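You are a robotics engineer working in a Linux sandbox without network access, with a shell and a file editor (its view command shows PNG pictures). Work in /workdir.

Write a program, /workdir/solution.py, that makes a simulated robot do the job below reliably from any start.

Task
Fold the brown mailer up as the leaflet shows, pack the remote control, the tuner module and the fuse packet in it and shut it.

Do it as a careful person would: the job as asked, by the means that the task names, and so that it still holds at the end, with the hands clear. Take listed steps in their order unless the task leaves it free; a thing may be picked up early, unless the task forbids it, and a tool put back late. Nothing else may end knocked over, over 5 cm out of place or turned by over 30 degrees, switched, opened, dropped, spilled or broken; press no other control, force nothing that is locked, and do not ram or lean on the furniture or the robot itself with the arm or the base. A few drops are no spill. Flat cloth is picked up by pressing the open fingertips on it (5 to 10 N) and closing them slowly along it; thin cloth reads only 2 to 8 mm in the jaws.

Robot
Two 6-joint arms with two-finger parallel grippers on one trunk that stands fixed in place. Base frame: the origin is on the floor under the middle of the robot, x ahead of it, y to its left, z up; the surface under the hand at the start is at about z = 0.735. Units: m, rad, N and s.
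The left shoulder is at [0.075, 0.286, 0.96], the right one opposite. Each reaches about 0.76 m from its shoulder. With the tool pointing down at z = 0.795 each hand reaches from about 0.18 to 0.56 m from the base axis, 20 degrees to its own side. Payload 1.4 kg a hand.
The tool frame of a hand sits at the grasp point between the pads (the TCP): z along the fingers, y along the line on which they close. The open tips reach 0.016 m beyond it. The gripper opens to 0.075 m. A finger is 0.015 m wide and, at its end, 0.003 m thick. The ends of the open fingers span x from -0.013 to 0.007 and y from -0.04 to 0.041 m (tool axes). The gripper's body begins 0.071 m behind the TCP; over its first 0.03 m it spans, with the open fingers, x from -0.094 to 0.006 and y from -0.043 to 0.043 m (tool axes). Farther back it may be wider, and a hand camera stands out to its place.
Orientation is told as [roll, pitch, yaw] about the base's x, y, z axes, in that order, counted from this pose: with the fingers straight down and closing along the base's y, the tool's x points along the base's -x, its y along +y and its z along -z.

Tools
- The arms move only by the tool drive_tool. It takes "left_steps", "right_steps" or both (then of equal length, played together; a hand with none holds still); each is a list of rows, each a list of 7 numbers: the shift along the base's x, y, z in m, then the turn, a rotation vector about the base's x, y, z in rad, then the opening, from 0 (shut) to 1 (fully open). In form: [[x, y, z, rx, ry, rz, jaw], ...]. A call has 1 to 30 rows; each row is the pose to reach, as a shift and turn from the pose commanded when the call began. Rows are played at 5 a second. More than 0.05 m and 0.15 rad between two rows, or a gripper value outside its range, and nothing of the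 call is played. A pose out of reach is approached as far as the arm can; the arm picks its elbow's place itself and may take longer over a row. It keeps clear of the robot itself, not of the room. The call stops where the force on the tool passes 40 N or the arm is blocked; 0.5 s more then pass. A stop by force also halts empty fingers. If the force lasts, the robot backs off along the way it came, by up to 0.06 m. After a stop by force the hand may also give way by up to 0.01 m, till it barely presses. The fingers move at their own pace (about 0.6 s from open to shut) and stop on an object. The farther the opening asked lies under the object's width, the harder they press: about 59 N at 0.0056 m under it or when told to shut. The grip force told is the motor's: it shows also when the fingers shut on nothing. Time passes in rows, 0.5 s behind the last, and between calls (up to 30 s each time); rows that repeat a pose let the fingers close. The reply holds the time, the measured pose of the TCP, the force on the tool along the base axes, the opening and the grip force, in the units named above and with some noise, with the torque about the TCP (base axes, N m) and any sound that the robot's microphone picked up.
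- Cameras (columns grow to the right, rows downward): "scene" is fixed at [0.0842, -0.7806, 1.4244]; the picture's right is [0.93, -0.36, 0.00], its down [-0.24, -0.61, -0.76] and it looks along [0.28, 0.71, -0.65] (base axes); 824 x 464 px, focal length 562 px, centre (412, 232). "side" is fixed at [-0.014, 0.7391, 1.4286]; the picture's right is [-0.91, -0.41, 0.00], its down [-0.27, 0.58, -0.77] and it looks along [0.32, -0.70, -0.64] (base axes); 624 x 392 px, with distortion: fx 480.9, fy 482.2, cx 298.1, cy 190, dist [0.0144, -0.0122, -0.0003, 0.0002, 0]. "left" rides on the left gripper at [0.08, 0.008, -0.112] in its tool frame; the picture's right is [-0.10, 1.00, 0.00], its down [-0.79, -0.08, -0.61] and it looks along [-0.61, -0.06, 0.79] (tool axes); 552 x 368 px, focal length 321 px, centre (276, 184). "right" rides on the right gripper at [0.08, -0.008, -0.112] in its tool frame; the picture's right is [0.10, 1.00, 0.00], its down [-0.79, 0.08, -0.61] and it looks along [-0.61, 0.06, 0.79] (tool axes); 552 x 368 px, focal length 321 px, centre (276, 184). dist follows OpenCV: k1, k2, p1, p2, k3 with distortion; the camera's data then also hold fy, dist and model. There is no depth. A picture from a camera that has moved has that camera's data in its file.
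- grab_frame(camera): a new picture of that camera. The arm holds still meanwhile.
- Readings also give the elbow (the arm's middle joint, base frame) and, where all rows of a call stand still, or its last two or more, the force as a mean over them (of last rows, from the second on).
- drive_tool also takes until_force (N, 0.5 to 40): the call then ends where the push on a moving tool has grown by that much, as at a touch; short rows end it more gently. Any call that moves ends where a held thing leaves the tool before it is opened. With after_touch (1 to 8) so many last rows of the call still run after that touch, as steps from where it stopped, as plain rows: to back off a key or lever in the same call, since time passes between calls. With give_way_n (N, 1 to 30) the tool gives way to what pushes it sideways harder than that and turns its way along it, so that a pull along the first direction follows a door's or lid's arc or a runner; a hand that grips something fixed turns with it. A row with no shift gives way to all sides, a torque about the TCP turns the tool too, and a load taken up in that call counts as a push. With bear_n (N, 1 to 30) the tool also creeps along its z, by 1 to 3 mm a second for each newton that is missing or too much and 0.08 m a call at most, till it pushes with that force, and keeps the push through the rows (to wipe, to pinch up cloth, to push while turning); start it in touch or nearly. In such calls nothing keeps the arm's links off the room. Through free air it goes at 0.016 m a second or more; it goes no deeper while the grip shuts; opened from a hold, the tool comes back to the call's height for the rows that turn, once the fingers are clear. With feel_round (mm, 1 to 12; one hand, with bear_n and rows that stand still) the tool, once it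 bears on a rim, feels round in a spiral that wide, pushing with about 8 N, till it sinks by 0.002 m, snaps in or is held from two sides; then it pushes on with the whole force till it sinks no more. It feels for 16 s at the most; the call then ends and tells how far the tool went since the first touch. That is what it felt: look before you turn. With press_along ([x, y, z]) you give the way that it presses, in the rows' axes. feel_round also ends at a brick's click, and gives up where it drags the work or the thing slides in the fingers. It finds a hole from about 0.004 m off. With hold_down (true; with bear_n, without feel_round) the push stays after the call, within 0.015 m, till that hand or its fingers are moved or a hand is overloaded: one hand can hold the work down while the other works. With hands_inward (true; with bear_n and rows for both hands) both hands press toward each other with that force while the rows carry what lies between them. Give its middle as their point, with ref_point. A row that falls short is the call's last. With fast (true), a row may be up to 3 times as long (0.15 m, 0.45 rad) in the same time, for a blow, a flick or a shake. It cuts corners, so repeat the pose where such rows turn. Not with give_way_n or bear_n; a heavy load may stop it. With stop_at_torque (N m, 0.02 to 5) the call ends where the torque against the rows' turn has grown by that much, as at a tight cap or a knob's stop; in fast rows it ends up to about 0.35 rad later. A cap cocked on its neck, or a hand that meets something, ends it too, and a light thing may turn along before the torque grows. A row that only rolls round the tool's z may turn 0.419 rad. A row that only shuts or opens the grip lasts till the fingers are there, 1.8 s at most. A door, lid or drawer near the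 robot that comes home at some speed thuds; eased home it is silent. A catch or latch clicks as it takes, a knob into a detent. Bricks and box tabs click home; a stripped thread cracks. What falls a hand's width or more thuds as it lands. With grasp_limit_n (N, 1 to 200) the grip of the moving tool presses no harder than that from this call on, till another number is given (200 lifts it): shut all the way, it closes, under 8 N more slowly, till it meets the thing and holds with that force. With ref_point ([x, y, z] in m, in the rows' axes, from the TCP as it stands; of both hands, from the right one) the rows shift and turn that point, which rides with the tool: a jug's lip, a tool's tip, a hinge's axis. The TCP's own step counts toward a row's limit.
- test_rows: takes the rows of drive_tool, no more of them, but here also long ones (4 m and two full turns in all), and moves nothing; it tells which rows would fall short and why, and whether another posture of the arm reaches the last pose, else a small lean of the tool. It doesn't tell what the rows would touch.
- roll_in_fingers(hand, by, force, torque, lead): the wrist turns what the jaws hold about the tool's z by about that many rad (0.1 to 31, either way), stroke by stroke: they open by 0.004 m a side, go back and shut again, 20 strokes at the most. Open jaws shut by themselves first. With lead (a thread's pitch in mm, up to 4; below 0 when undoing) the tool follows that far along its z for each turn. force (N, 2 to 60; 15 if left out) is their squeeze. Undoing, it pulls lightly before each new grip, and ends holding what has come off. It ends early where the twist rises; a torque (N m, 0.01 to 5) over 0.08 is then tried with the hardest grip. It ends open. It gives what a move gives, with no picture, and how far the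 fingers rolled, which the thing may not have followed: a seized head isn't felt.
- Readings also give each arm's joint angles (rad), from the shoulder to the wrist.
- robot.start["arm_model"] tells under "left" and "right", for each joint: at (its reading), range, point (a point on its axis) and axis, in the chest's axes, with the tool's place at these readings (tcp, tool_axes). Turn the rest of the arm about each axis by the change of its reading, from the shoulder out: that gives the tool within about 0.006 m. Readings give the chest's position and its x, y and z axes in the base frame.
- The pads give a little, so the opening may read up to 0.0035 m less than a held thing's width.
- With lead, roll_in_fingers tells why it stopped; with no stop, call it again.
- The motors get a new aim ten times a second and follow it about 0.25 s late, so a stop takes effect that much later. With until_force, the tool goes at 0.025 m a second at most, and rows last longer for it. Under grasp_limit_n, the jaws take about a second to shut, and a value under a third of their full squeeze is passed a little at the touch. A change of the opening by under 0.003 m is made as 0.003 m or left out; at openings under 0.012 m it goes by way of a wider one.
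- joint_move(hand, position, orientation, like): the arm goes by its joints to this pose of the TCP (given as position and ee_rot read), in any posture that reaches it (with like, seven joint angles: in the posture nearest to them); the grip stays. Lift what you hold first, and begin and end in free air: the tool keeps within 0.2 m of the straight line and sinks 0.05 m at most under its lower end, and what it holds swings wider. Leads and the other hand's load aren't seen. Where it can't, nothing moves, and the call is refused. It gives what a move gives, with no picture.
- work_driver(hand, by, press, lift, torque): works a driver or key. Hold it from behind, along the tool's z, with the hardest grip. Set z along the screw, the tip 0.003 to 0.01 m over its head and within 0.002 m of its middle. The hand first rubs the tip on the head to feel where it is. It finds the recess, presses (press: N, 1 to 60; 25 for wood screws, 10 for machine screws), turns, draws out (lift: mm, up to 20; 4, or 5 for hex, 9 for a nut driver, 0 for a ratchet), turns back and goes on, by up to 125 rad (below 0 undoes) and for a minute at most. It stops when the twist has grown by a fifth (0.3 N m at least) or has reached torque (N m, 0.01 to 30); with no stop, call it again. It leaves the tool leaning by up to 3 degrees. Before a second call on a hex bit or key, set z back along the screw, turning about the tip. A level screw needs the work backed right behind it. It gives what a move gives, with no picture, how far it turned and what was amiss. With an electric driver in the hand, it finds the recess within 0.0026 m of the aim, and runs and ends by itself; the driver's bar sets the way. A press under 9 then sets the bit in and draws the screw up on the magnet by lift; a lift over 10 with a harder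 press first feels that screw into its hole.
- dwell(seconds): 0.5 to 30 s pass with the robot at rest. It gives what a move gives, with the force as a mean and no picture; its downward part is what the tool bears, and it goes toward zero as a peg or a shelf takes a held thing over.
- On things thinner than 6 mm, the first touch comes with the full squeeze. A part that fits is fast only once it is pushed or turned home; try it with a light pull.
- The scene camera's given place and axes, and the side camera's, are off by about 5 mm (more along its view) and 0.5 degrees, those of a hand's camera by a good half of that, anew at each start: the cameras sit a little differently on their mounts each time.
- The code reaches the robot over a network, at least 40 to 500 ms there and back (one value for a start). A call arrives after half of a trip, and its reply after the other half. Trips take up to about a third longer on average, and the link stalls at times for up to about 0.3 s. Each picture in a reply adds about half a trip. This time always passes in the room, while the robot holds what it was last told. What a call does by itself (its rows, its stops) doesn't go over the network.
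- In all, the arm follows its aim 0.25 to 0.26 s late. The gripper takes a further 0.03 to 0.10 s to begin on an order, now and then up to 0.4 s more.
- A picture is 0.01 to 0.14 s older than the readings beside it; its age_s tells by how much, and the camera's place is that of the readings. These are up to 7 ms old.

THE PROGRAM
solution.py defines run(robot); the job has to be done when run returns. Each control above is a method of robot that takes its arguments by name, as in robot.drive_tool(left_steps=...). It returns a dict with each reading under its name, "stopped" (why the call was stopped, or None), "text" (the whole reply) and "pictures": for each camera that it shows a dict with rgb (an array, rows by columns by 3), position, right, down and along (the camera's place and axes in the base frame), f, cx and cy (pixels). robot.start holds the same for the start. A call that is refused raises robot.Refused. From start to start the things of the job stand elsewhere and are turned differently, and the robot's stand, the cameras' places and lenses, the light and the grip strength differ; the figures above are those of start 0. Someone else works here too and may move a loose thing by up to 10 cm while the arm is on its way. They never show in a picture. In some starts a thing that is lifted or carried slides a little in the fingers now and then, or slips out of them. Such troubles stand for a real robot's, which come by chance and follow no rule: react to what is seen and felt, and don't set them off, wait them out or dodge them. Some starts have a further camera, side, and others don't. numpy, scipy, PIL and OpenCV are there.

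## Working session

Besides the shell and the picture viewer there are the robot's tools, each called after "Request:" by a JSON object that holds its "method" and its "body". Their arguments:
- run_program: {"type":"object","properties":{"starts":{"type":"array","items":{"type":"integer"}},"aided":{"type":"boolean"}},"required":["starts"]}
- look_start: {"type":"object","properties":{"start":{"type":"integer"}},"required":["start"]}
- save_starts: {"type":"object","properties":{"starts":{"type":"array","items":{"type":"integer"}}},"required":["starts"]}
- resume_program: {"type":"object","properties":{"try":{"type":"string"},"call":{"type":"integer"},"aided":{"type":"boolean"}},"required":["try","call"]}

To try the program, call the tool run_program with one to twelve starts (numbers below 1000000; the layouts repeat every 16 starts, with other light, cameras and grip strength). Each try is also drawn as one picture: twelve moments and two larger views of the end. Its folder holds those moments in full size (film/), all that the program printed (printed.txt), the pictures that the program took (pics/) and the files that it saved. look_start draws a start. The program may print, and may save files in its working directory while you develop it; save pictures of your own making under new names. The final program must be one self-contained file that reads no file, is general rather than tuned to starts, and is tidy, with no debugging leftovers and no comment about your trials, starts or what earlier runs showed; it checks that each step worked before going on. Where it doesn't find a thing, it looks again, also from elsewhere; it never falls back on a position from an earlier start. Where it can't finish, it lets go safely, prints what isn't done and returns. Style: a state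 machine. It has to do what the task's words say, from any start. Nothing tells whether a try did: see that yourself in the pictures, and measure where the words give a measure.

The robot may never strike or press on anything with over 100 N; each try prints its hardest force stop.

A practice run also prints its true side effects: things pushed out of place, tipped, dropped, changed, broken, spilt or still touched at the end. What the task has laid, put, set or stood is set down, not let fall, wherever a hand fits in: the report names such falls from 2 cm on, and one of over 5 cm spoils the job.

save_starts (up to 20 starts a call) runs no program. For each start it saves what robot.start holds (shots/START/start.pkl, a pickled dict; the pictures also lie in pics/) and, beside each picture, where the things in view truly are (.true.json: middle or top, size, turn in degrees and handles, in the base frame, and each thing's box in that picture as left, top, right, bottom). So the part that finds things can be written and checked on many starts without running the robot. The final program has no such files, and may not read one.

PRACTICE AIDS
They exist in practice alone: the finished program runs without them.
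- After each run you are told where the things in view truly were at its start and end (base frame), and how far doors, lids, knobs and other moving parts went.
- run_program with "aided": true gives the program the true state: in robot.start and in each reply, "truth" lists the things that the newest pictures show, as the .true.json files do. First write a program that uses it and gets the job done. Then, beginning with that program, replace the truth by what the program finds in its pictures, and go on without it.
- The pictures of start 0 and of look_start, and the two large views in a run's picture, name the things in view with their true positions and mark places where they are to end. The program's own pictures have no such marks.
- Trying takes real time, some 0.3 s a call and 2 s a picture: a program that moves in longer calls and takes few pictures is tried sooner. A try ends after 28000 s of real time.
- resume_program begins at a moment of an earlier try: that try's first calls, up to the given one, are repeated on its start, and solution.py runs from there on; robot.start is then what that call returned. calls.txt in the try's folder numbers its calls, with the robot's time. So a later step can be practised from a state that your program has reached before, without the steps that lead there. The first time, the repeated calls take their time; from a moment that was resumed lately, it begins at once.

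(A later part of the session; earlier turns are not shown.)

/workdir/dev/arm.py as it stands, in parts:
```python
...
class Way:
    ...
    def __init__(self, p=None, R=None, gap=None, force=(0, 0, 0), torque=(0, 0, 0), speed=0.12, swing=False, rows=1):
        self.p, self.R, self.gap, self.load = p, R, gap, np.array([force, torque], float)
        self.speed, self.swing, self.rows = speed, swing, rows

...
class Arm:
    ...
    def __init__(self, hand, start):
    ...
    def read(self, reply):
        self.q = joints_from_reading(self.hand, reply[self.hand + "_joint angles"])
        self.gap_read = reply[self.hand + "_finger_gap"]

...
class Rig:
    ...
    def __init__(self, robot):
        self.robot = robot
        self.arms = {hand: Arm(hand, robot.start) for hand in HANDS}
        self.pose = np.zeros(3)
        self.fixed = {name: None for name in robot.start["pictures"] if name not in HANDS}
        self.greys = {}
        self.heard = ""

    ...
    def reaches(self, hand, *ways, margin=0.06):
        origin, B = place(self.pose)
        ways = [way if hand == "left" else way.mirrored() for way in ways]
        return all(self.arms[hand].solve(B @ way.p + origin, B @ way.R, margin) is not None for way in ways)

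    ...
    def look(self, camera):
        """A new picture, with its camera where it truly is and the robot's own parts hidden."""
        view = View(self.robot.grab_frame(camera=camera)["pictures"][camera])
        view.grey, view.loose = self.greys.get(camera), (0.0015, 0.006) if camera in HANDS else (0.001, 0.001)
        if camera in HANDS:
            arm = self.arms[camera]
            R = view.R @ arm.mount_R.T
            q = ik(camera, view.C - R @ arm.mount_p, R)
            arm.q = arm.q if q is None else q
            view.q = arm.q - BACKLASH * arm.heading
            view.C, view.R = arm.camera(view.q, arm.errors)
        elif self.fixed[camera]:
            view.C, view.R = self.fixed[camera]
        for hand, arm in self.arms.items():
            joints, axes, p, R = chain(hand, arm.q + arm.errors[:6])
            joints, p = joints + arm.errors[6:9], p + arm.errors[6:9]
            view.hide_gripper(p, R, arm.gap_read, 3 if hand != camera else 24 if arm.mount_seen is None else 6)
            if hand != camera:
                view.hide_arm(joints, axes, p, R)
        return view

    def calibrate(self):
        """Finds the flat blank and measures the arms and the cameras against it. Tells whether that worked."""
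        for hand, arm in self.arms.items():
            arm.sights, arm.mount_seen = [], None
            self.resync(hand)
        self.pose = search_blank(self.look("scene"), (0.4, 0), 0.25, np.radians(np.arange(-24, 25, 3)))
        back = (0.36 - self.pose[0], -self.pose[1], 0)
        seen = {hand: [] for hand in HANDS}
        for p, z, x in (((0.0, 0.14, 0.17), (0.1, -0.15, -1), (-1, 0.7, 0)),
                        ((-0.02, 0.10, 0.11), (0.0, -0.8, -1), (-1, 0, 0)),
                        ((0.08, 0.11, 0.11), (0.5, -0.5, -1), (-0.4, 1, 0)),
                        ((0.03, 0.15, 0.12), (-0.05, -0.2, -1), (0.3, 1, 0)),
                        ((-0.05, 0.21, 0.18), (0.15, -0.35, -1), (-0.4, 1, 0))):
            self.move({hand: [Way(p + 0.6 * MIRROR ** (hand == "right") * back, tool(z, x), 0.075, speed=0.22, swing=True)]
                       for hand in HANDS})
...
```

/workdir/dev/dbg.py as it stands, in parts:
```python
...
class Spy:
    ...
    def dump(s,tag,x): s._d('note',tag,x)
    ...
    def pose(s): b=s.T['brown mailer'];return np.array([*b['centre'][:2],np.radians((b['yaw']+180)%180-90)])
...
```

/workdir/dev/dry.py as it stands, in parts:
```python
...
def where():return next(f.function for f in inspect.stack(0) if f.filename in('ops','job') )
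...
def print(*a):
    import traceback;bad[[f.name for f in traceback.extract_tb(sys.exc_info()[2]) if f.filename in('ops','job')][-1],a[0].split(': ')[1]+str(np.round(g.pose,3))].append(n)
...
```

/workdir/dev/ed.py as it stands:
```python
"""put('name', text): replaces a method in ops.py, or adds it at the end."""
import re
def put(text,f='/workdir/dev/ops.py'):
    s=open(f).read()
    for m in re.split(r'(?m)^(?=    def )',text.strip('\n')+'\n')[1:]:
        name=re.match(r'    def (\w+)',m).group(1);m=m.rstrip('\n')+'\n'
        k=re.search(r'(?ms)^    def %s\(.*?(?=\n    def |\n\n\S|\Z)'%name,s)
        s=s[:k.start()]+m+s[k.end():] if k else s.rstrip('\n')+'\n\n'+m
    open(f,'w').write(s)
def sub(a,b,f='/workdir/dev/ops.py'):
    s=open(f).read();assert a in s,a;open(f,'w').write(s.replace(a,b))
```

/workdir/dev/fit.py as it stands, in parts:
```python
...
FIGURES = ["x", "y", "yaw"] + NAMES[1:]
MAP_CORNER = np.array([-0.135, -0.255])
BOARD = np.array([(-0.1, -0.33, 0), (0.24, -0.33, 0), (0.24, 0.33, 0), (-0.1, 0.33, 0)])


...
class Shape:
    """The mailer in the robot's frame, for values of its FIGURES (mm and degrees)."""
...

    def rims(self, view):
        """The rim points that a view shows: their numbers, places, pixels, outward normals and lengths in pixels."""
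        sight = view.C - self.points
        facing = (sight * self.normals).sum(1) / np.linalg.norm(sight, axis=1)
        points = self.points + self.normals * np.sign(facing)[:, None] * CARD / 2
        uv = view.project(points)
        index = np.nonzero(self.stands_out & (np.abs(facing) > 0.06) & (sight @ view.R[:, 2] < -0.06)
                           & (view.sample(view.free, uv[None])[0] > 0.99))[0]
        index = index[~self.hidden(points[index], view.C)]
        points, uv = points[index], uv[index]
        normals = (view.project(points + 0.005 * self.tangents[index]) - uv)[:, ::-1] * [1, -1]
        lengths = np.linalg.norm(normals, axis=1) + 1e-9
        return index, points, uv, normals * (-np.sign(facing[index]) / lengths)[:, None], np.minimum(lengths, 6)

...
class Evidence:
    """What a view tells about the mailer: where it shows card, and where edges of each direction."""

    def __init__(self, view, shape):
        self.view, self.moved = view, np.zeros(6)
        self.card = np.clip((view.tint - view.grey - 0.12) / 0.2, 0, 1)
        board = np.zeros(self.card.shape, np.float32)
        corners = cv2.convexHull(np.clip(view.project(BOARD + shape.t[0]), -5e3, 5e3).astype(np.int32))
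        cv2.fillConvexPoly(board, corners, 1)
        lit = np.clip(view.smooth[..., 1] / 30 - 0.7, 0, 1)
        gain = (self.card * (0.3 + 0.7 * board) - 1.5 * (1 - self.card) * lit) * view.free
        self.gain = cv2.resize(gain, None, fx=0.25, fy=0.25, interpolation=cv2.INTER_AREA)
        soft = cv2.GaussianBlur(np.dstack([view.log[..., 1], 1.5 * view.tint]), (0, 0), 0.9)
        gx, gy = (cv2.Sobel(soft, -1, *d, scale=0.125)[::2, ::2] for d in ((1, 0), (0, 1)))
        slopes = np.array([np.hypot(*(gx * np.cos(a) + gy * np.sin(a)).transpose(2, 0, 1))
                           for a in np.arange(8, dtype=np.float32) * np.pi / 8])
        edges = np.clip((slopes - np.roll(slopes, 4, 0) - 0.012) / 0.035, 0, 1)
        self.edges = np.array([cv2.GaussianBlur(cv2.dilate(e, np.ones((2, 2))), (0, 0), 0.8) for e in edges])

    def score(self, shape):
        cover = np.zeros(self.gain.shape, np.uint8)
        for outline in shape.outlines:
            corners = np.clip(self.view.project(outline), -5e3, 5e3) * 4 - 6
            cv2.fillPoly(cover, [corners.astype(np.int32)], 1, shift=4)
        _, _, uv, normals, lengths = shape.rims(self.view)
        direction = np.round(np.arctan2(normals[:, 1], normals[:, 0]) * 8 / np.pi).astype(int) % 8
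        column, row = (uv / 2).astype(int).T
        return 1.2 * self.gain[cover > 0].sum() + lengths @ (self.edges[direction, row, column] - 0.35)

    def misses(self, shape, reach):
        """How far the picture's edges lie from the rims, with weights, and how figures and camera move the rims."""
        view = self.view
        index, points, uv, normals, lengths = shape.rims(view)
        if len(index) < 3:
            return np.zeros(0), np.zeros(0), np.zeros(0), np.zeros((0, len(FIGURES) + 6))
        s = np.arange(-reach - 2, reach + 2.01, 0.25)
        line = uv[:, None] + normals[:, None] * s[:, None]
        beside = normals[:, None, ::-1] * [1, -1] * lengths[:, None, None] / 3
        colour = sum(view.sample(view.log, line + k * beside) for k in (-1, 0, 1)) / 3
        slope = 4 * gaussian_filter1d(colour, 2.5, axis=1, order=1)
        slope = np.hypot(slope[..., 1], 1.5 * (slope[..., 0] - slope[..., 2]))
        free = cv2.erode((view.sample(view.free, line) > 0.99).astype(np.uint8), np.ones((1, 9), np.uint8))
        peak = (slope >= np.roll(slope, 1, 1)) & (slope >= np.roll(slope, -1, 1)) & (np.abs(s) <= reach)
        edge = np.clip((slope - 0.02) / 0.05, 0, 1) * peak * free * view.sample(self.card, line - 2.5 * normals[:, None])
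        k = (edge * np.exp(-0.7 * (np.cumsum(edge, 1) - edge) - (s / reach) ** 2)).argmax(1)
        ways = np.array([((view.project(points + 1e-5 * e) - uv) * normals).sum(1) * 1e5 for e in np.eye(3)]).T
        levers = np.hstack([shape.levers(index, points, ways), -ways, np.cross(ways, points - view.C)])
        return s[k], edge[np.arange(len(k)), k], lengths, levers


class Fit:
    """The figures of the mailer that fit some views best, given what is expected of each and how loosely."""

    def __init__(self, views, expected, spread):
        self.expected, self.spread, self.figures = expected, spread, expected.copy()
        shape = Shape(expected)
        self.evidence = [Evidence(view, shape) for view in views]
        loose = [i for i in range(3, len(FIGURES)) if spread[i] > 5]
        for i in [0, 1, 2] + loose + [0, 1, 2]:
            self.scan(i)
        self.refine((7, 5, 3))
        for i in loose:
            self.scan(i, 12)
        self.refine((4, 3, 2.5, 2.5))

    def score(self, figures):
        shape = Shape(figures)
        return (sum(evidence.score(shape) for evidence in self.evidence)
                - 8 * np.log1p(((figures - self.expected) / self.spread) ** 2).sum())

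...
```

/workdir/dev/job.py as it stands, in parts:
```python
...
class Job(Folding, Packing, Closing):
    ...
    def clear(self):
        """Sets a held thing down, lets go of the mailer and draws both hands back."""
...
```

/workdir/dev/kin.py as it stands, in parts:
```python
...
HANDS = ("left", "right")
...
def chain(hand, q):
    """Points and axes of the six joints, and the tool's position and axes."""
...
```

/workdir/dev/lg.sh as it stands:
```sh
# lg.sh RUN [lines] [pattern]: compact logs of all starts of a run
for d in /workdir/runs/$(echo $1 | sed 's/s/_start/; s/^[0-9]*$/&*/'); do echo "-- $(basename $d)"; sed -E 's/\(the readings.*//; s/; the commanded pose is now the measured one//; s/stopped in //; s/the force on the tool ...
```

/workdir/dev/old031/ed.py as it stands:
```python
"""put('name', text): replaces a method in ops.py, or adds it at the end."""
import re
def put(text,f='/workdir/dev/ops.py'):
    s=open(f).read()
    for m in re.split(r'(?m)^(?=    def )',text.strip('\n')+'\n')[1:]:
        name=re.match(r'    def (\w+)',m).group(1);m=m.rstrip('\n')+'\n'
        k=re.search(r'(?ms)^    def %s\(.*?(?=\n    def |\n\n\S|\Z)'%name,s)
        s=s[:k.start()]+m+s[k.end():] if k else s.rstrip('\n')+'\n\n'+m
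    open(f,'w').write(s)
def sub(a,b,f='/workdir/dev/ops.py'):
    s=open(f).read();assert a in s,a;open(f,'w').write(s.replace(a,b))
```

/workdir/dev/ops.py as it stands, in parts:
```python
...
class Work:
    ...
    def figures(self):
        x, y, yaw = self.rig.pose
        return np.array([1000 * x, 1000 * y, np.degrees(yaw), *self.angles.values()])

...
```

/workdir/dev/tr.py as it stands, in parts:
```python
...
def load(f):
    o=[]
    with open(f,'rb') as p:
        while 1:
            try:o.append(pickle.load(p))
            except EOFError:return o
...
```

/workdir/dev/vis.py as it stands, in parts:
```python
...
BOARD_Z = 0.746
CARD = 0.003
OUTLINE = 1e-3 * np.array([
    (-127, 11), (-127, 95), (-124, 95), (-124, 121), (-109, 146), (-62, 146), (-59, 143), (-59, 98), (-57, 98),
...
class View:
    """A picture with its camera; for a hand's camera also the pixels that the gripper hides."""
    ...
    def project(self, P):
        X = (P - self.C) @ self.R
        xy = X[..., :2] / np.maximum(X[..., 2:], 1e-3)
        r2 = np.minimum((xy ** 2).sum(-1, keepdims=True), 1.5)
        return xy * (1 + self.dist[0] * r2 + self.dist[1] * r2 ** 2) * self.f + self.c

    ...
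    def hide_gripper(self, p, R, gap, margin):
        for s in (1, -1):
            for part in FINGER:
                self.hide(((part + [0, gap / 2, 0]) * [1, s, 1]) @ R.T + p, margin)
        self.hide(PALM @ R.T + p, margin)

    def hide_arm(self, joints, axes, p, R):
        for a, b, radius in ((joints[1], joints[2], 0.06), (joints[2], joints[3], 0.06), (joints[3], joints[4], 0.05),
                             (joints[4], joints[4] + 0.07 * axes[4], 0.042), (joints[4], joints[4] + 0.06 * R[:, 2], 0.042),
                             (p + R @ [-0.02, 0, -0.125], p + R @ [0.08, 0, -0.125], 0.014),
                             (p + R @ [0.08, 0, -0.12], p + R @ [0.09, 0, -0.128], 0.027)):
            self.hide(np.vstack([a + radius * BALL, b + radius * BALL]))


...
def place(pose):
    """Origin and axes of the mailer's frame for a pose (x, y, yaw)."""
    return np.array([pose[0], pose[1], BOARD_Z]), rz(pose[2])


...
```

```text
truly, at the end (base frame, m): brown mailer right wall top middle [0.427, -0.122, 0.818], turned to 90.7 degrees (shut 90.0, open 0.0); brown mailer left wall top middle [0.42, 0.068, 0.819], turned to 89.1 degrees (shut 90.0, open 0.0); brown mailer right outer wall middle [0.427, -0.125, 0.783], turned to 89.6 degrees (shut 90.0, open 0.0); brown mailer left outer wall middle [0.42, 0.072, 0.783], turned to 89.6 degrees (shut 90.0, open 0.0); brown mailer right lid wing middle [0.428, -0.114, 0.79], turned to 89.2 degrees (shut 90.0, open 0.0); brown mailer right inner wall middle [0.427, -0.118, 0.783], turned to 88.7 degrees (shut 90.0, open 0.0); brown mailer left lid wing middle [0.422, 0.06, 0.79], turned to 90.6 degrees (shut 90.0, open 0.0); brown mailer left inner wall middle [0.42, 0.064, 0.784], turned to 90.4 degrees (shut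 90.0, open 0.0); brown mailer lid middle [0.424, -0.027, 0.816], turned to 91.3 degrees (shut 90.0, open 0.0); brown mailer front wall middle [0.366, -0.029, 0.783], turned to 89.3 degrees (shut 90.0, open 0.0); black work board middle [0.447, -0.07, 0.74], turned -90.0 degrees; brown mailer back wall middle [0.479, -0.025, 0.783], turned to 91.1 degrees (shut 90.0, open 0.0)
truly, parts that move: brown mailer left front ear turns from 90 (shut) to 0 (open) degrees: -0 at the start, -1.4 to 172 on the way, 89.5 at the end; brown mailer left outer wall turns from 90 (shut) to 0 (open) degrees: 0 at the start, 0 to 90.4 on the way, 89.6 at the end; brown mailer front wall turns from 90 (shut) to 0 (open) degrees: 0 at the start, 0 to 135.2 on the way, 89.3 at the end; brown mailer left wall top turns from 90 (shut) to 0 (open) degrees: -0 at the start, -0 to 90 on the way, 89.1 at the end; brown mailer left inner wall turns from 90 (shut) to 0 (open) degrees: -0 at the start, -0 to 125 on the way, 90.4 at the end; brown mailer left back ear turns from 90 (shut) to 0 (open) degrees: 0 at the start, 0 to 172 on the way, 89.5 at the end; brown mailer back wall turns from 90 (shut) to 0 (open) degrees: -0 at the start, -0.2 to 91.1 on the way, 91.1 at the end; brown mailer right front ear turns from 90 (shut) to 0 (open) degrees: -0 at the start, -1.4 to 172 on the way, 89.5 at the end
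```

```bash
cd /workdir/dev; sh lg.sh 038 99 'TROUBLE|!.*[^k]$|CRASH|spread|straighten' | grep -v 'click' | cut -c1-200; sh lg.sh 038s74
```

```text
-- 038_start64
403 ! row 8 (right hand): left
410 ! row 22 (right hand): left
456 ! row 8 (left hand): left
460 ! row 4 (left hand): left
466 ! row 21 (left hand): left
-- 038_start65
371 ! row 3 (right hand): left
420 ! row 9 (left hand): left
426 ! row 22 (left hand): left
-- 038_start66
368 ! row 8 (right hand): left
374 ! row 22 (right hand): left
414 ! row 9 (left hand): left
421 ! row 22 (left hand): left
-- 038_start67
314 ! row 1 (left hand): left
452 ! row 7 (left hand): left
459 ! row 22 (left hand): left
508 ! row 9 (right hand): left
515 ! row 22 (right hand): left
-- 038_start68
304 ! row 8 (right hand): left
311 ! row 22 (right hand): left
349 ! row 9 (left hand): left
-- 038_start69
387 ! row 8 (right hand): left
394 ! row 22 (right hand): left
442 ! row 8 (left hand): left
-- 038_start70
285 ! row 30 (left hand): left
374 ! row 8 (right hand): left
381 ! row 22 (right hand): left
428 ! row 8 (left hand): left
435 ! row 22 (left hand): left
-- 038_start71
336 ! row 9 (right hand): left
342 ! row 22 (right hand): left
381 ! row 7 (left hand): left
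388 ! row 22 (left hand): left
-- 038_start73
321 ! row 8 (right hand): left
364 ! row 8 (left hand): left
370 ! row 22 (left hand): left
-- 038_start74
209 TROUBLE raising the front wall: the front wall does not stay up ['front_up']
242 TROUBLE raising the front wall: the front wall does not stay up ['front_up']
276 TROUBLE raising the front wall: the front wall does not stay up ['front_up']
309 TROUBLE raising the front wall: the front wall does not stay up ['front_up']
-- 038_start77
201 ! row 1 (left hand): left
309 ! row 8 (left hand): left
352 ! row 8 (right hand): left
358 ! row 22 (right hand): left
-- 038_start78
342 ! row 2 (left hand): left
-- 038_start74
20 cal [(5, 7), (5, 8)] ['scene', 'side']
52 back_ear (386,-41,-1) rbe=24
68 back_ear (386,-41,-1) rbe=92
84 pry_side (386,-41,-1) rt=4 ri=25
108 back_ear (386,-41,-1) lbe=18 ?ri-5
122 back_ear (386,-41,-1) lbe=25 ?ri-5
138 back_ear (386,-41,-1) lbe=93 ?ri-5
154 pry_side (386,-42,-1) li=23 ?ri-5
164 front_up (386,-42,-1)  ?ri-5
177 front_wall (386,-42,-1) front=12 ?ri-6
191 front_wall (386,-41,-1) front=32 ?ri-6
206 overfold_front (387,-41,-2) front=76 ?front-22 ?ri-6
209 TROUBLE raising the front wall: the front wall does not stay up ['front_up']
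217 work (387,-41,-2)  ?front-22
224 front_up (387,-41,-1)  ?front-22
239 overfold_front (387,-42,-1) front=81 ?front-28
242 TROUBLE raising the front wall: the front wall does not stay up ['front_up']
250 work (387,-42,-1)  ?front-28
257 front_up (387,-42,-1)  ?front-27
272 overfold_front (387,-42,-1)  ?front-29
276 TROUBLE raising the front wall: the front wall does not stay up ['front_up']
284 work (387,-42,-1)  ?front-30 ?li-5
290 front_up (387,-42,-1)  ?front-30
305 overfold_front (387,-42,-1)  ?front-29
309 TROUBLE raising the front wall: the front wall does not stay up ['front_up']
309 END front_up
```

```bash
cd /workdir/dev && cat ds.py dv.py ev.py | cut -c1-330; ls /tmp/ds | tr '\n' ' '; df -h /tmp /workdir | tail -2
```

```text
"""Builds /tmp/ds/RUN.pkl: every look of a run with the truth."""
from tr import *
import os
os.makedirs('/tmp/ds',exist_ok=True)
for d in sys.argv[1:]:
    L=load(d+'/log.pkl');out=[];P={};t=0;step='';TH={}
    for n,k,r in L:
        if n=='start':start={c:p for c,p in r['pictures'].items()}
        elif n=='grab_frame':
            P[k['camera']]=r['pictures'][k['camera']]
        elif n=='note' and k=='state':
            step=r[0]
            if step=='slide':
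                import base64;S=pickle.loads(base64.b64decode(r[2]));pose0=S[1]['pose'];A=S[0]
        elif n=='note' and k=='see':out.append(dict(r,t=t,step=step,things=dict(TH),pics={c:P[c] for c in r['cams']}))
        elif n!='note':t=r.get('t',t)
        if n!='note':TH.update({x['name']:x for x in r.get('truth',[]) if 'mailer' not in x['name']})
    pickle.dump(dict(start=start,pose0=pose0,A=A,looks=out),open('/tmp/ds/'+os.path.basename(d).replace('_start','s')+'.pkl','wb'))
    print(os.path.basename(d),len(out),list(start),np.round(start['scene']['position'],2).tolist(),out[-1]['step'])
import pickle,sys,os,time
for f in 'kin model vis fit things arm'.split():exec(compile(open(f'/workdir/dev/{f}.py').read(),f,'exec'))
_D={}
def DS(n):
    if n not in _D:
        _D.clear();D=_D[n]=pickle.load(open(f'/tmp/ds/{n}.pkl','rb'));D['fixed']={}
        for c in D['start']:
            if c not in HANDS:
                v=View(D['start'][c]);ok=fit_camera(v,D['pose0'],(8,6,4,3,2,2),(.008,.012));D['fixed'][c]=(v.C,v.R,ok is not None)
        D['grey']={};l=next((l for l in D['looks'] if l['tag']=='<module>'),D['looks'][0]);o,B=place(l['pose'])
        for c,p in l['pics'].items():
            v=View(p);v.C,v.R=l['cams'][c];uv=v.project((RIM+.012*RIM_NORMAL)@B.T+o)[None];D['grey'][c]=np.median(v.sample(v.tint,uv)[v.sample(v.smooth[...,1],uv)>60])
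    return _D[n]
def views(n,i):
    D=DS(n);l=D['looks'][i];V={}
    for c,p in l['pics'].items():
        v=V[c]=View(p);v.C,v.R=l['cams'][c] if c in HANDS else D['fixed'][c][:2]
        v.grey=D['grey'][c];v.loose=(.0015,.006) if c in HANDS else (.001,.001)
        for h,(q,hd,e,gap) in l['arms'].items():
            J,A,p,R=chain(h,q-BACKLASH*hd+e[:6]);v.hide_gripper(p+e[6:9],R,gap,6 if c==h else 3)
            if c!=h:v.hide_arm(J+e[6:9],A,p+e[6:9],R)
    return l,V
def draw(v,pose,angles,size=(400,267),crop=True,label='',lines=True):
    o,B=place(pose);F=folded(angles);im=v.rgb[...,::-1].copy();im[...,0]=np.where(v.free>0,im[...,0],im[...,0]//2+60*lines);H,W=im.shape[:2];x0,y0,w=0,0,W
    if crop:
        uv=v.project(o+np.array([[.03,0,.04]]))[0];w=v.f[0]*.5/np.linalg.norm(v.C-o);x0,y0=uv[0]-w/2,uv[1]-w/3
    k=size[0]/w;im=cv2.warpAffine(im,np.array([[k,0,-k*x0],[0,k,-k*y0]]),size,flags=cv2.INTER_CUBIC);im=np.clip(im*(215/np.percentile(im,97)),0,255).astype(np.uint8)
    for name,(R,t) in F.items():
        if name and lines:
            P=(PANELS[name][3]@R.T+t)@B.T+o
            if ((P-v.C)@v.R[:,2]).min()>.02:cv2.polylines(im,[((v.project(P)-[x0,y0])*k*16).astype(np.int32)],True,(0,255,0),1,cv2.LINE_AA,4)
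    cv2.putText(im,label,(3,13),0,.45,(0,255,255),1);return im
def grid(ims,n,f='/workdir/v.png'):
    ims=ims+[ims[0]*0]*(-len(ims)%n);cv2.imwrite(f,np.vstack([np.hstack(ims[i:i+n]) for i in range(0,len(ims),n)]))
if __name__=='__main__':
    ims=[]
    for a in sys.argv[1:]:
        n,I=a.split(':')
        for i in I.split(','):
            l,V=views(n,int(i));ims+=[draw(v,l['pose'],l['angles'],(345,230),c not in HANDS,f'{n} {i} {l["tag"]} {c}',not os.environ.get('RAW')) for c,v in V.items()]
    grid(ims,4)
"""ev.py RUN[:i,j] ...: fits the looks of a dataset and prints the errors."""
from dv import *
def short(k):return ''.join(w[0] for w in k.split()) if ' ' in k else k
rng=np.random.default_rng(0);ims=[]
def fig(l):return np.array([l['pose'][0]*1e3,l['pose'][1]*1e3,np.degrees(l['pose'][2])]+[l['angles'][k] for k in FIGURES[3:]])
for a in sys.argv[1:]:
    n,_,I=a.partition(':');D=DS(n);E=[];T=[];Q=[]
    for i in map(int,I.split(',')) if I else range(len(D['looks'])):
        l=D['looks'][i];rng=np.random.default_rng(i)
        if not I and l['tag'] in('span','roll_side','clasp','run'):continue
        l,V=views(n,i);true=fig(l);prev=fig(D['looks'][i-1]) if i else true*(np.arange(19)<3)
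        V={c:v for c,v in V.items() if c[:2] in os.environ.get('CAMS','sc le ri si')}
        ch=np.abs(true-prev)>6;ch[:3]=0;spread=np.where(ch,18,3.);spread[:3]=6,6,2
        exp=np.where(ch,true+rng.uniform(-20,20,19),prev);exp[:3]=true[:3]+rng.uniform(-1,1,3)*[8,8,2]
        t=time.process_time();f=Fit(list(V.values()),exp,spread);T.append(time.process_time()-t);e=f.figures-true;E.append(e);Q.append(f.quality)
        e[[11,17]]=0;e[[12,18]]+=(f.figures-true)[[11,17]];bad=[k for k in range(19) if abs(e[k])>max((3.5,3.5,1.2,4.5)[min(k,3)],1.5*f.doubt[k]) and (k<3 or FIGURES[k] in l['fresh'])]
        if bad or I:print(n,i,l['tag'][:9],'q%.2f'%f.quality,*['%s=%.0f%+.0f~%.1f'%(short(FIGURES[k]),true[k],e[k],f.doubt[k]) for k in bad])
        if I:ims+=[draw(v,[*f.figures[:2]/1e3,np.radians(f.figures[2])],dict(zip(FIGURES,f.figures)),(345,230) if len(V)>2 else (690,460),c not in HANDS,f'{n} {i} {c}') for c,v in V.items()]
    E=np.array(E);print(n,'pose mean',E[:,:3].mean(0).round(1),'sd',E[:,:3].std(0).round(1),'ang',np.median(np.abs(E[:,3:])).round(1),'q',np.percentile(Q,(0,50)).round(2),'t%.1f'%np.mean(T))
if ims:grid(ims,len(V))
030s0.pkl 030s1.pkl 030s10.pkl 030s15.pkl 030s3.pkl 030s6.pkl 031s16.pkl 031s17.pkl 031s18.pkl 031s19.pkl 031s22.pkl 031s26.pkl 031s30.pkl 031s31.pkl /dev/vda        252G   14G   68G  17% /
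/dev/vda        252G   14G   68G  17% /
```

```bash
cd /workdir/dev && cat > ds.py <<'EOF'
"""ds.py RUNDIRS: builds /tmp/d2/RUN.pkl with every look of a run and the truth."""
from tr import *
import os
os.makedirs('/tmp/d2',exist_ok=True)
for d in sys.argv[1:]:
    out=[];P={};t=0
    for n,k,r in load(d+'/log.pkl'):
        if n=='grab_frame':P[k['camera']]=r['pictures'][k['camera']]
        elif n=='note' and k=='see':out.append(dict(r,t=t,pics={c[0]:P[c[0]] for c in r['cams']}))
        elif n!='note':t=r.get('t',t)
    pickle.dump(out,open('/tmp/d2/'+os.path.basename(d).replace('_start','s')+'.pkl','wb'))
EOF
cat > dv.py <<'EOF'
"""dv.py RUN:t ...: refits the look nearest to time t and draws it."""
import pickle,sys,os,time
for f in 'kin model vis fit things arm'.split():exec(compile(open(f'/workdir/dev/{f}.py').read(),f,'exec'))
exec(os.environ.get('VPRE',''))
_D={}
def short(k):return ''.join(w[0] for w in k.split()) if ' ' in k else k
def DS(n):
    if n not in _D:_D.clear();_D[n]=pickle.load(open(f'/tmp/d2/{n}.pkl','rb'))
    return _D[n]
def views(l):
    V={}
    for c,C,R,grey in l['cams']:
        if c[:2] not in os.environ.get('CAMS','sc le ri si'):continue
        v=V[c]=View(l['pics'][c]);v.C,v.R,v.grey=C,R,grey;v.loose=(.0015,.006) if c in HANDS else (.001,.001)
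        for h,(q,hd,e,gap) in l['arms'].items():
            J,A,p,R=chain(h,q+e[:6]);v.hide_gripper(p+e[6:9],R,gap,6 if c==h else 3)
            if c!=h:v.hide_arm(J+e[6:9],A,p+e[6:9],R)
    return V
def draw(v,fig,size=(345,230),crop=True,label='',lines=True):
    S=Shape(fig);o=S.t[0];im=v.rgb[...,::-1].copy();im[...,0]=np.where(v.free>0,im[...,0],im[...,0]//2+60*lines);H,W=im.shape[:2];x0,y0,w=0,0,W
    if crop:
        uv=v.project(o+np.array([[.03,0,.04]]))[0];w=v.f[0]*.5/np.linalg.norm(v.C-o);x0,y0=uv[0]-w/2,uv[1]-w/3
    k=size[0]/w;im=cv2.warpAffine(im,np.array([[k,0,-k*x0],[0,k,-k*y0]]),size,flags=cv2.INTER_CUBIC);im=np.clip(im*(215/np.percentile(im,97)),0,255).astype(np.uint8)
    for P in S.outlines:
        if lines and ((P-v.C)@v.R[:,2]).min()>.02:cv2.polylines(im,[((v.project(P)-[x0,y0])*k*16).astype(np.int32)],True,(0,255,0),1,cv2.LINE_AA,4)
    cv2.putText(im,label,(3,13),0,.45,(0,255,255),1);return im
def grid(ims,n,f='/workdir/v.png'):
    ims=ims+[ims[0]*0]*(-len(ims)%n);cv2.imwrite(f,np.vstack([np.hstack(ims[i:i+n]) for i in range(0,len(ims),n)]))
def look(a):
    n,t=a.split(':');return min(DS(n),key=lambda l:abs(l['t']-float(t)))
def errs(l,got):
    e=got-l['true'];e[[12,18]]+=e[[11,17]];e[[11,17]]=0
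    return e*[k<3 or FIGURES[k] in l['fresh'] for k in range(19)]
def show(l,e,lim=7):return ['%s=%.0f%+.0f'%(short(FIGURES[k]),l['true'][k],e[k]) for k in range(19) if abs(e[k])>(5,5,2,lim)[min(k,3)]]
if __name__=='__main__':
    ims=[]
    for a in sys.argv[1:]:
        l=look(a);V=views(l);f=Fit(list(V.values()),l['expected'],l['spread']);print(a,l['tag'],'q%.2f'%f.quality,*show(l,errs(l,f.figures),4))
        ims+=[draw(v,f.figures,(480,320),c not in HANDS,f'{a} {l["tag"]} {c}',not os.environ.get('RAW')) for c,v in V.items()]
    grid(ims,2)
EOF
cat > ev.py <<'EOF'
"""ev.py [log] RUN ...: refits all looks (or takes the logged fit) and prints the outliers."""
from dv import *
import glob,multiprocessing
cv2.setNumThreads(1)
logged=sys.argv[1]=='log'
def one(n):
    out=[];E=[];last=None;Q=[]
    for l in DS(n):
        f=None if logged else Fit(list(views(l).values()),l['expected'],l['spread'])
        e=errs(l,l['got'] if logged else f.figures);s=show(l,e,float(os.environ.get('LIM',8)));E.append(e);key=[x.split('=')[0] for x in s]
        if f and f.quality<.58:s.append('q%.2f'%f.quality);last=None
        if s and key!=last:out.append('%.0f %s %s'%(l['t'],l['tag'][:8],' '.join(s)))
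        last=key
    return n,out,E
names=sorted(os.path.basename(f)[:-4] for a in sys.argv[1+logged:] for f in glob.glob(f'/tmp/d2/{a}*.pkl'));EE=[]
with multiprocessing.Pool(2) as P:
    for n,out,E in P.imap(one,names):
        EE+=E
        if out:print(n,' | '.join(out)[:300])
EE=np.abs(EE);print(len(EE),'looks; angles off >4,>8,>15:',[(EE[:,3:]>x).sum() for x in(4,8,15)],'pose rms',np.sqrt((np.minimum(EE[:,:3],8)**2).mean(0)).round(2))
EOF
python3 ds.py ../runs/036_start* ../runs/038_start* && rm /tmp/d2/036s50.pkl && python3 ev.py log 03 && python3 dv.py 038s74:206
```

```text
036s49 342 first_si lfe=89+11 | 619 crease_w rw=52+17
036s52 309 first_si lfe=75+21
036s54 316 raise_ba lfe=114-21
036s56 240 first_si rfe=77+20
036s58 261 first_si rfe=78+14 | 314 lift_sid lfe=88+9
036s59 250 first_si rfe=74+20
036s60 246 first_si rfe=78+11
036s61 307 first_si lfe=76+18
036s62 319 first_si rfe=80+16 | 734 crease_w lw=50+11
036s63 260 first_si lfe=74+19
038s64 375 first_si lfe=87+9
038s69 377 lift_sid front=84+8
038s70 364 lift_sid lfe=88+8
038s74 206 overfold front=76-22
837 looks; angles off >4,>8,>15: [np.int64(338), np.int64(37), np.int64(24)] pose rms [0.69 0.83 0.38]
038s74:206 overfold_front q0.85 front=76-22 ri=25-6
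```

View /workdir/v.png

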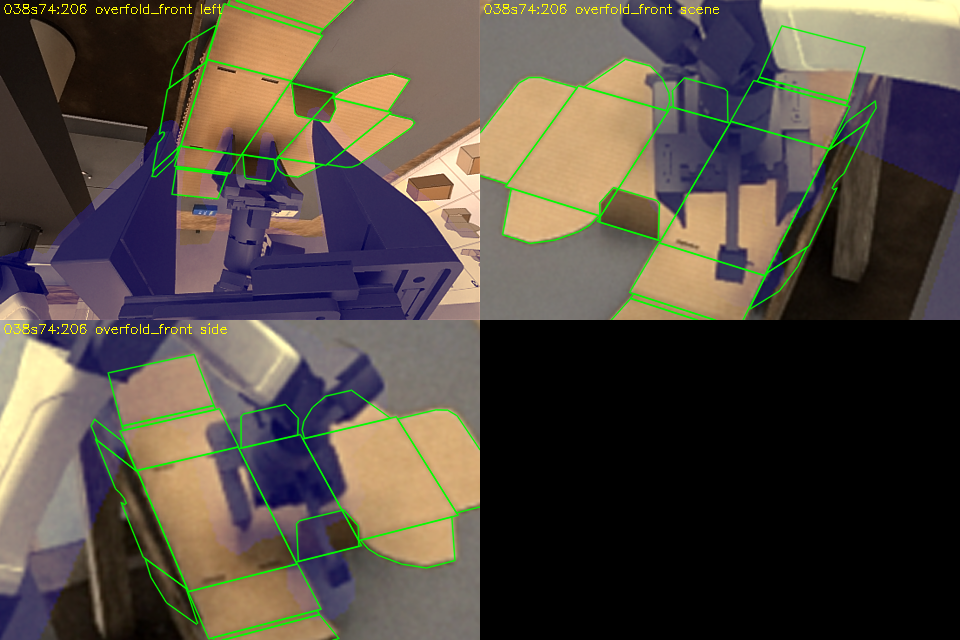

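```bash
cd /workdir/dev && RAW=1 python3 dv.py 038s74:217; python3 - <<'EOF'
from dv import *
for a in ('038s74:206','038s74:217','038s74:239'):
    l=look(a);V=views(l);f=Fit(list(V.values()),l['expected'],l['spread']);V=views(l);ev=[Evidence(v,Shape(l['expected'])) for v in V.values()]
    print(a,l['true'][3],l['expected'][3])
    for c,e in zip(V,ev):
        S=[]
        for x in range(42,100,4):
            g=f.figures.copy();g[3]=x;S.append(e.score(Shape(g)))
        print('%6s'%c,(np.array(S)-S[8]).round().astype(int))
EOF
```

```text
038s74:217 work q0.87 front=76-22
038s74:206 76.1 73.0
  left [  -4   -8  -38   63   62   40   38   11    0 -169 -193  -85 -141 -150
 -162]
 scene [103  95  92  93  73  59  37  20   0   2  10  11  11  11  11]
  side [-15 -19 -17  64  61  59  55  51   0 -29   9  34  27  10   0]
038s74:217 76.1 54.44870251888421
  left [   0  -15  -25   74   71   49   44   21    0  -89 -201 -153 -150 -172
 -181]
 right [  10    5  -19   63   87   87   64   31    0 -123 -173 -150 -161 -172
 -185]
 scene [101  97  92  90  71  52  28  12   0   1   4   4   4   3   3]
  side [ 40  33  27  33  23  10   8   2   0  -9 -12  -1  -1  -2  -1]
038s74:239 81.1 73.0
  left [ -93 -113 -129   20   16   -8   -4  -19    0 -128 -131    5  -60  -76
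  -87]
 scene [84 82 77 83 67 48 26 14  0  4 14 12 12 11 11]
  side [ 2  2  3 86 83 79 75 72  0 -1 46 68 64 53 38]
```

View /workdir/v.png

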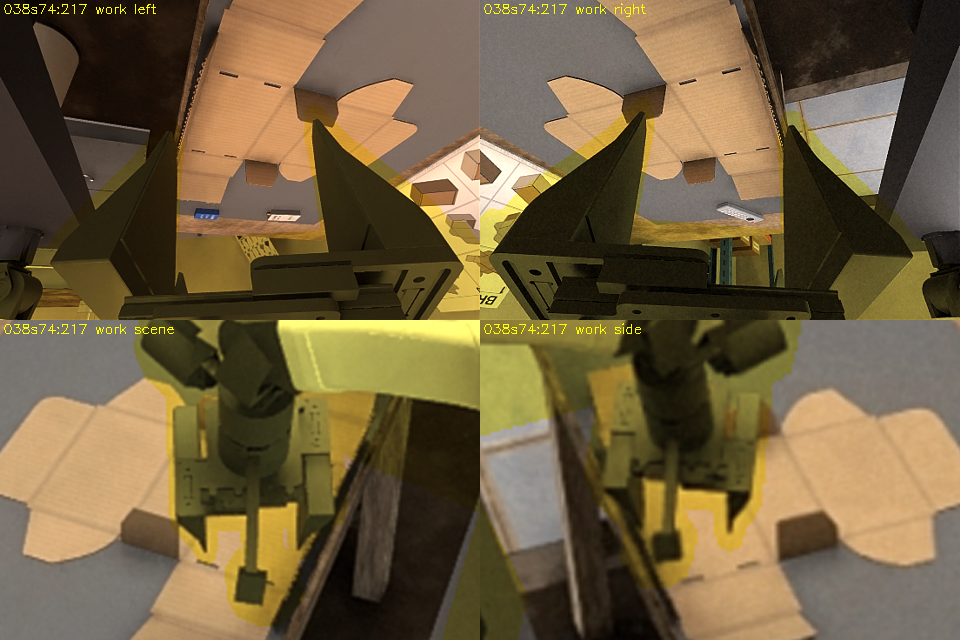

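```bash
cd /workdir/dev && python3 - <<'EOF'
from ed import *
D='/workdir/dev/'
sub('BOARD = np.array([(-0.1, -0.33, 0), (0.24, -0.33, 0), (0.24, 0.33, 0), (-0.1, 0.33, 0)])\n','OFF = 0.1\n',D+'fit.py')
sub('CARD = 0.003\n','BOARD = np.array([(-0.148, -0.4, 0), (0.308, -0.4, 0), (0.308, 0.4, 0), (-0.148, 0.4, 0)])\nCARD = 0.003\n',D+'vis.py')
sub('view.project(BOARD + shape.t[0])','view.project(view.board)',D+'fit.py')
sub('def __init__(self, view, shape):','def __init__(self, view):',D+'fit.py')
sub('''        shape = Shape(expected)
        self.evidence = [Evidence(view, shape) for view in views]''','''        self.evidence = [Evidence(view) for view in views]''',D+'fit.py')
sub('(0.3 + 0.7 * board)','(OFF + (1 - OFF) * board)',D+'fit.py')
sub('''        self.pose = np.zeros(3)
''','''        self.pose, self.board = np.zeros(3), None
''',D+'arm.py')
sub('''        view.grey, view.loose = self.greys.get(camera), (0.0015, 0.006) if camera in HANDS else (0.001, 0.001)
''','''        view.grey, view.board = self.greys.get(camera), self.board
        view.loose = (0.0015, 0.006) if camera in HANDS else (0.001, 0.001)
''',D+'arm.py')
sub('''        back = (0.36 - self.pose[0]''','''        origin, B = place(self.pose)
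        self.board = BOARD @ B.T + origin
        back = (0.36 - self.pose[0]''',D+'arm.py')
sub("    V={}\n","    V={};o,B=place(next(iter(_D.values()))[0]['pose'])\n",D+'dv.py')
sub("v.C,v.R,v.grey=C,R,grey;","v.C,v.R,v.grey,v.board=C,R,grey,BOARD@B.T+o;",D+'dv.py')
EOF
export OMP_NUM_THREADS=1 OPENBLAS_NUM_THREADS=1; for o in 0.3 0.1 0; do VPRE="OFF=$o" python3 ev.py 038s74 036s58; done; time python3 ev.py 03
```

```text
036s58 261 first_si rfe=78+14 | 314 lift_sid lfe=88+9
038s74 206 overfold front=76-11 | 284 work front=83-19
62 looks; angles off >4,>8,>15: [np.int64(55), np.int64(11), np.int64(6)] pose rms [1.22 0.75 0.43]
036s58 261 first_si rfe=78+14 | 314 lift_sid lfe=88+9
038s74 217 work front=76-11 | 250 work rfe=-1-16 | 257 front_up front=81-27 | 284 work front=83-27
62 looks; angles off >4,>8,>15: [np.int64(54), np.int64(9), np.int64(5)] pose rms [1.21 0.75 0.43]
036s58 261 first_si rfe=78+14 | 314 lift_sid lfe=88+9
038s74 217 work front=76-11 | 250 work rfe=-1-16 | 257 front_up front=81-27 | 284 work front=83-27
62 looks; angles off >4,>8,>15: [np.int64(54), np.int64(9), np.int64(5)] pose rms [1.21 0.75 0.43]
036s49 342 first_si lfe=89+11 | 619 crease_w rw=52+17
036s52 309 first_si lfe=75+21
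036s54 316 raise_ba lfe=114-21
036s56 240 first_si rfe=77+20
036s58 261 first_si rfe=78+14 | 314 lift_sid lfe=88+9
036s59 250 first_si rfe=74+20
036s60 246 first_si rfe=78+11
036s61 307 first_si lfe=76+18
036s62 319 first_si rfe=80+16 | 734 crease_w lw=50+11
036s63 260 first_si lfe=74+19
038s64 375 first_si lfe=87+9
038s69 377 lift_sid front=84+8
038s70 364 lift_sid lfe=88+8
038s74 217 work front=76-11 | 250 work rfe=-1-16 | 257 front_up front=81-27 | 284 work front=83-27
837 looks; angles off >4,>8,>15: [np.int64(336), np.int64(33), np.int64(19)] pose rms [0.69 0.83 0.38]
real	2m58.971s
user	5m44.391s
sys	0m0.885s
```

```bash
cd /workdir/dev && export OMP_NUM_THREADS=1 OPENBLAS_NUM_THREADS=1; python3 - <<'EOF'
from ed import *
D='/workdir/dev/'
sub('def rims(self, view):','def rims(self, view, least=0.06):',D+'fit.py')
sub('(np.abs(facing) > 0.06)','(np.abs(facing) > least)',D+'fit.py')
sub('= shape.rims(self.view)','= shape.rims(self.view, L1)',D+'fit.py')
sub('= shape.rims(view)','= shape.rims(view, L2)',D+'fit.py')
sub('OFF = 0.1\n','OFF = 0.1\nL1, L2 = 0.0, 0.06\n',D+'fit.py')
EOF
for o in "L1=0" "L1=L2=0" "L1=0;OFF=0" ; do VPRE="$o" LIM=5 python3 ev.py 038s74 036s58; done; python3 ev.py 03 | tail -9
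```

```text
036s58 104 back_ear ri=23-5 | 186 front_wa lbe=92+5 ri=23-7 | 227 front_ea ri=23-5 | 255 front_ea ri=23-5 | 261 first_si rfe=78+14 | 301 first_si lfe=90+7 | 358 lift_sid front=88+6
038s74 122 back_ear ri=25-5 | 217 work front=76-11
62 looks; angles off >4,>8,>15: [np.int64(54), np.int64(10), np.int64(5)] pose rms [1.22 0.73 0.43]
036s58 104 back_ear ri=23-5 | 186 front_wa lbe=92+5 ri=23-7 | 227 front_ea ri=23-5 | 255 front_ea ri=23-5 | 261 first_si rfe=78+14 | 301 first_si lfe=90+7 | 358 lift_sid front=88+6
038s74 122 back_ear ri=25-5 | 217 work front=76-11 | 257 front_up front=81-27 | 290 front_up front=83-30
62 looks; angles off >4,>8,>15: [np.int64(49), np.int64(7), np.int64(3)] pose rms [1.29 0.75 0.42]
036s58 104 back_ear ri=23-5 | 186 front_wa lbe=92+5 ri=23-7 | 227 front_ea ri=23-5 | 255 front_ea ri=23-5 | 261 first_si rfe=78+14 | 301 first_si lfe=90+7 | 358 lift_sid front=88+6
038s74 122 back_ear ri=25-5 | 224 front_up front=76-22
62 looks; angles off >4,>8,>15: [np.int64(52), np.int64(9), np.int64(5)] pose rms [1.22 0.73 0.43]
036s60 246 first_si rfe=78+10
036s61 307 first_si lfe=76+18
036s62 319 first_si rfe=80+16 | 734 crease_w lw=50+11
036s63 260 first_si lfe=74+19
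038s64 375 first_si lfe=87+9
038s69 377 lift_sid front=84+8
038s70 364 lift_sid lfe=88+8
038s74 217 work front=76-11 | 250 work front=81-28 | 284 work front=83-29
837 looks; angles off >4,>8,>15: [np.int64(339), np.int64(35), np.int64(19)] pose rms [0.69 0.82 0.38]
```

```bash
cd /workdir/dev && python3 - <<'EOF'
from ed import *
D='/workdir/dev/'
sub('def rims(self, view, least=0.06):','def rims(self, view, least_facing=0.0):',D+'fit.py')
sub('(np.abs(facing) > least)','(np.abs(facing) > least_facing)',D+'fit.py')
sub('= shape.rims(self.view, L1)','= shape.rims(self.view)',D+'fit.py')
sub('= shape.rims(view, L2)','= shape.rims(view, 0.06)',D+'fit.py')
sub('OFF = 0.1\nL1, L2 = 0.0, 0.06\n','',D+'fit.py')
sub('(OFF + (1 - OFF) * board)','(0.1 + 0.9 * board)',D+'fit.py')
EOF
cat > sm.py <<'EOF'
"""sm.py RUN: one line per start with the telling values."""
import sys,glob,re
for d in sorted(glob.glob(f'/workdir/runs/{sys.argv[1]}_start*')):
    L=[l.split() for l in open(d+'/log.txt')];S={};o=[];T={}
    def vals(tag,*keys):return '/'.join(','.join(s.get(k,'0') for k in keys) for t,s in H if t==tag)
    H=[]
    for l in L:
        if len(l)<2:continue
        S.update(x.split('=') for x in l[2:] if re.fullmatch(r'[a-z]+=-?\d+',x));H.append((l[1],dict(S)))
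        if l[1]=='==':T[l[2]]=float(l[0])
    n=lambda t:sum(h[0]==t for h in H);txt=open(d+'/log.txt').read()
    print(d.split('start')[-1],'S' if "'side'" in txt else '-','be%d ps%d'%(n('back_ear'),n('pry_side')),'fw',vals('front_wall','front'),'>',vals('overfold_front','front'),'fe',vals('front_ear','lfe','rfe').split('/')[-1],'rb',vals('raise_back','back','front','lfe','rfe'),
      'ts',*['%.0f'%(T[b]-T[a]) for a,b in(('first_side','second_side'),('second_side','release')) if b in T],'top',vals('release','lt','rt'),'w',vals('flatten_wings','lw','rw'),'fl',vals('crease_flap','lid','flap'),'tk',vals('tuck','lid','flap'),'pl%d'%n('press_lid'),'T%d'%n('TROUBLE'),'F%d'%txt.count('passed its limit'),'q',min(re.findall(r' q(0\.\d+)',txt),default=''),L[-1][-1][:12])
EOF
python3 sm.py 038; sh lg.sh 038 99 'find' | awk '/^--/{printf "\n%s ",$2;next}{printf "%s ",substr($3,1,1) $5}'
```

```text
64 S be4 ps2 fw 5/22 > 77 fe 94,94 rb 38,77,94,77 ts 95 56 top 89,91 w 91,93 fl 0,39/0,47 tk 5,126/91,88 pl0 T0 F0 q  done
65 S be5 ps3 fw 9/29 > 76 fe 93,93 rb 29,75,93,81 ts 100 46 top 90,90 w 90,91 fl 0,41/0,47 tk 5,126/91,88 pl0 T0 F0 q  done
66 S be5 ps3 fw 13/31 > 76 fe 94,94 rb 40,69,94,91 ts 98 52 top 90,92 w 90,92 fl 0,53 tk 4,130/91,88 pl0 T0 F0 q  done
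67 S be5 ps4 fw 0/3/18/22 > 76 fe 98,94 rb 30,77,88,94 ts 110 50 top 91,90 w 90,92 fl 0,50 tk 6,128/91,88 pl0 T0 F0 q  done
68 S be4 ps2 fw 9/24 > 76 fe 94,92 rb 88,72,94,76 ts 79 42 top 90,90 w 90,92 fl 0,48 tk 4,127/91,88 pl0 T0 F0 q  done
69 S be4 ps3 fw 9/29 > 76 fe 94,94 rb 89,76,94,76 ts 96 48 top 90,91 w 91,91 fl 0,59 tk 6,126/91,88 pl0 T0 F0 q  done
70 S be4 ps2 fw 5/20/28 > 77 fe 95,93 rb 41,72,95,81 ts 93 49 top 90,90 w 91,91 fl 0,58 tk 6,127/91,88 pl0 T0 F0 q  done
71 S be4 ps3 fw 11/27 > 76 fe 92,93 rb 39,76,92,73 ts 83 45 top 90,90 w 90,90 fl 0,66 tk 6,127/91,88 pl0 T0 F0 q  done
73 S be4 ps3 fw 10/28 > 75 fe 93,93 rb 89,71,93,74 ts 79 43 top 90,91 w 90,91 fl 0,41/0,47 tk 6,127/91,88 pl0 T0 F0 q  done
74 S be5 ps2 fw 12/32 > 76/81/81/81 fe  rb  ts top  w  fl  tk  pl0 T4 F0 q  front_up
77 S be4 ps2 fw 5/22 > 75 fe 97,94 rb 89,75,77,94 ts 79 45 top 91,89 w 92,89 fl 0,59 tk 7,124/91,88 pl0 T0 F0 q 0.67 done
78 S be4 ps2 fw 7/23 > 76 fe 92,94 rb 46,75,92,80 ts 77 43 top 90,90 w 91,89 fl 0,61 tk 6,128/91,88 pl0 T0 F0 q  done

038_start64 r(-2,-2)-1 r(-8,5)-1 r(-3,1)1 t(4,2)0 t(2,-2)0 t(-1,7)-2 f(0,5)2 f(-5,-2)0 f(-2,2)-4 
038_start65 r(-2,2)0 r(-3,-0)0 r(-1,-3)2 t(-0,-3)0 t(-4,-4)0 t(-1,-1)1 f(1,4)0 f(-3,-3)0 f(-1,-4)0 
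038_start66 r(3,-3)-0 r(3,2)-0 r(-0,-3)1 t(-0,2)-0 t(2,2)-0 t(-0,4)-1 f(-3,3)-1 f(-5,-1)-1 f(-0,-4)-1 
038_start67 r(-0,-2)0 r(-5,3)0 r(-3,4)-4 t(3,1)-0 t(2,-2)-0 t(-0,10)-7 f(-0,15)-82 f(-2,1)1 f(-1,14)2 
038_start68 r(-0,0)-0 r(-6,2)-0 r(-2,-3)2 t(-1,6)-0 t(-3,3)-0 t(0,10)-1 fNone f(-3,0)0 f(-3,-3)-1 f(-0,2)-2 
038_start69 r(0,-4)0 r(-5,-1)0 r(-2,-1)2 t(-0,-2)1 t(2,-8)0 t(-0,-8)0 t(-0,5)-2 f(-0,3)-1 f(-2,-4)1 f(-0,-2)2 
038_start70 r(-7,-1)2 r(-9,2)0 r(-1,1)2 t(1,9)2 t(1,6)1 t(-0,8)-1 f(4,1)1 f(2,-2)1 f(-1,3)0 
038_start71 r(-1,-1)-0 r(-5,-0)-0 r(-2,-1)2 t(2,-3)-0 t(-2,-3)-0 t(-1,5)0 f(-1,3)2 f(-6,-1)0 f(-1,2)-7 
038_start73 r(-3,0)-0 r(-3,-1)-0 r(-2,-4)2 tNone tNone tNone tNone t(-8,1)1 t(-6,2)-0 t(-3,-9)0 f(-0,0)-1 f(-3,-5)0 f(-1,-3)-5 
038_start74 
038_start77 r(-4,-4)1 r(-8,2)-0 r(-1,-3)3 tNone t(3,-1)0 t(5,0)0 t(-3,3)-0 fNone f(1,-4)0 f(1,-3)2 f(-2,-7)4 
038_start78 r(-0,-3)-0 r(-3,2)-0 r(-1,-3)2 t(-4,5)-0 t(-5,3)-0 t(-1,-8)6 f(1,5)0 f(-5,-2)0 f(0,5)-2 
```

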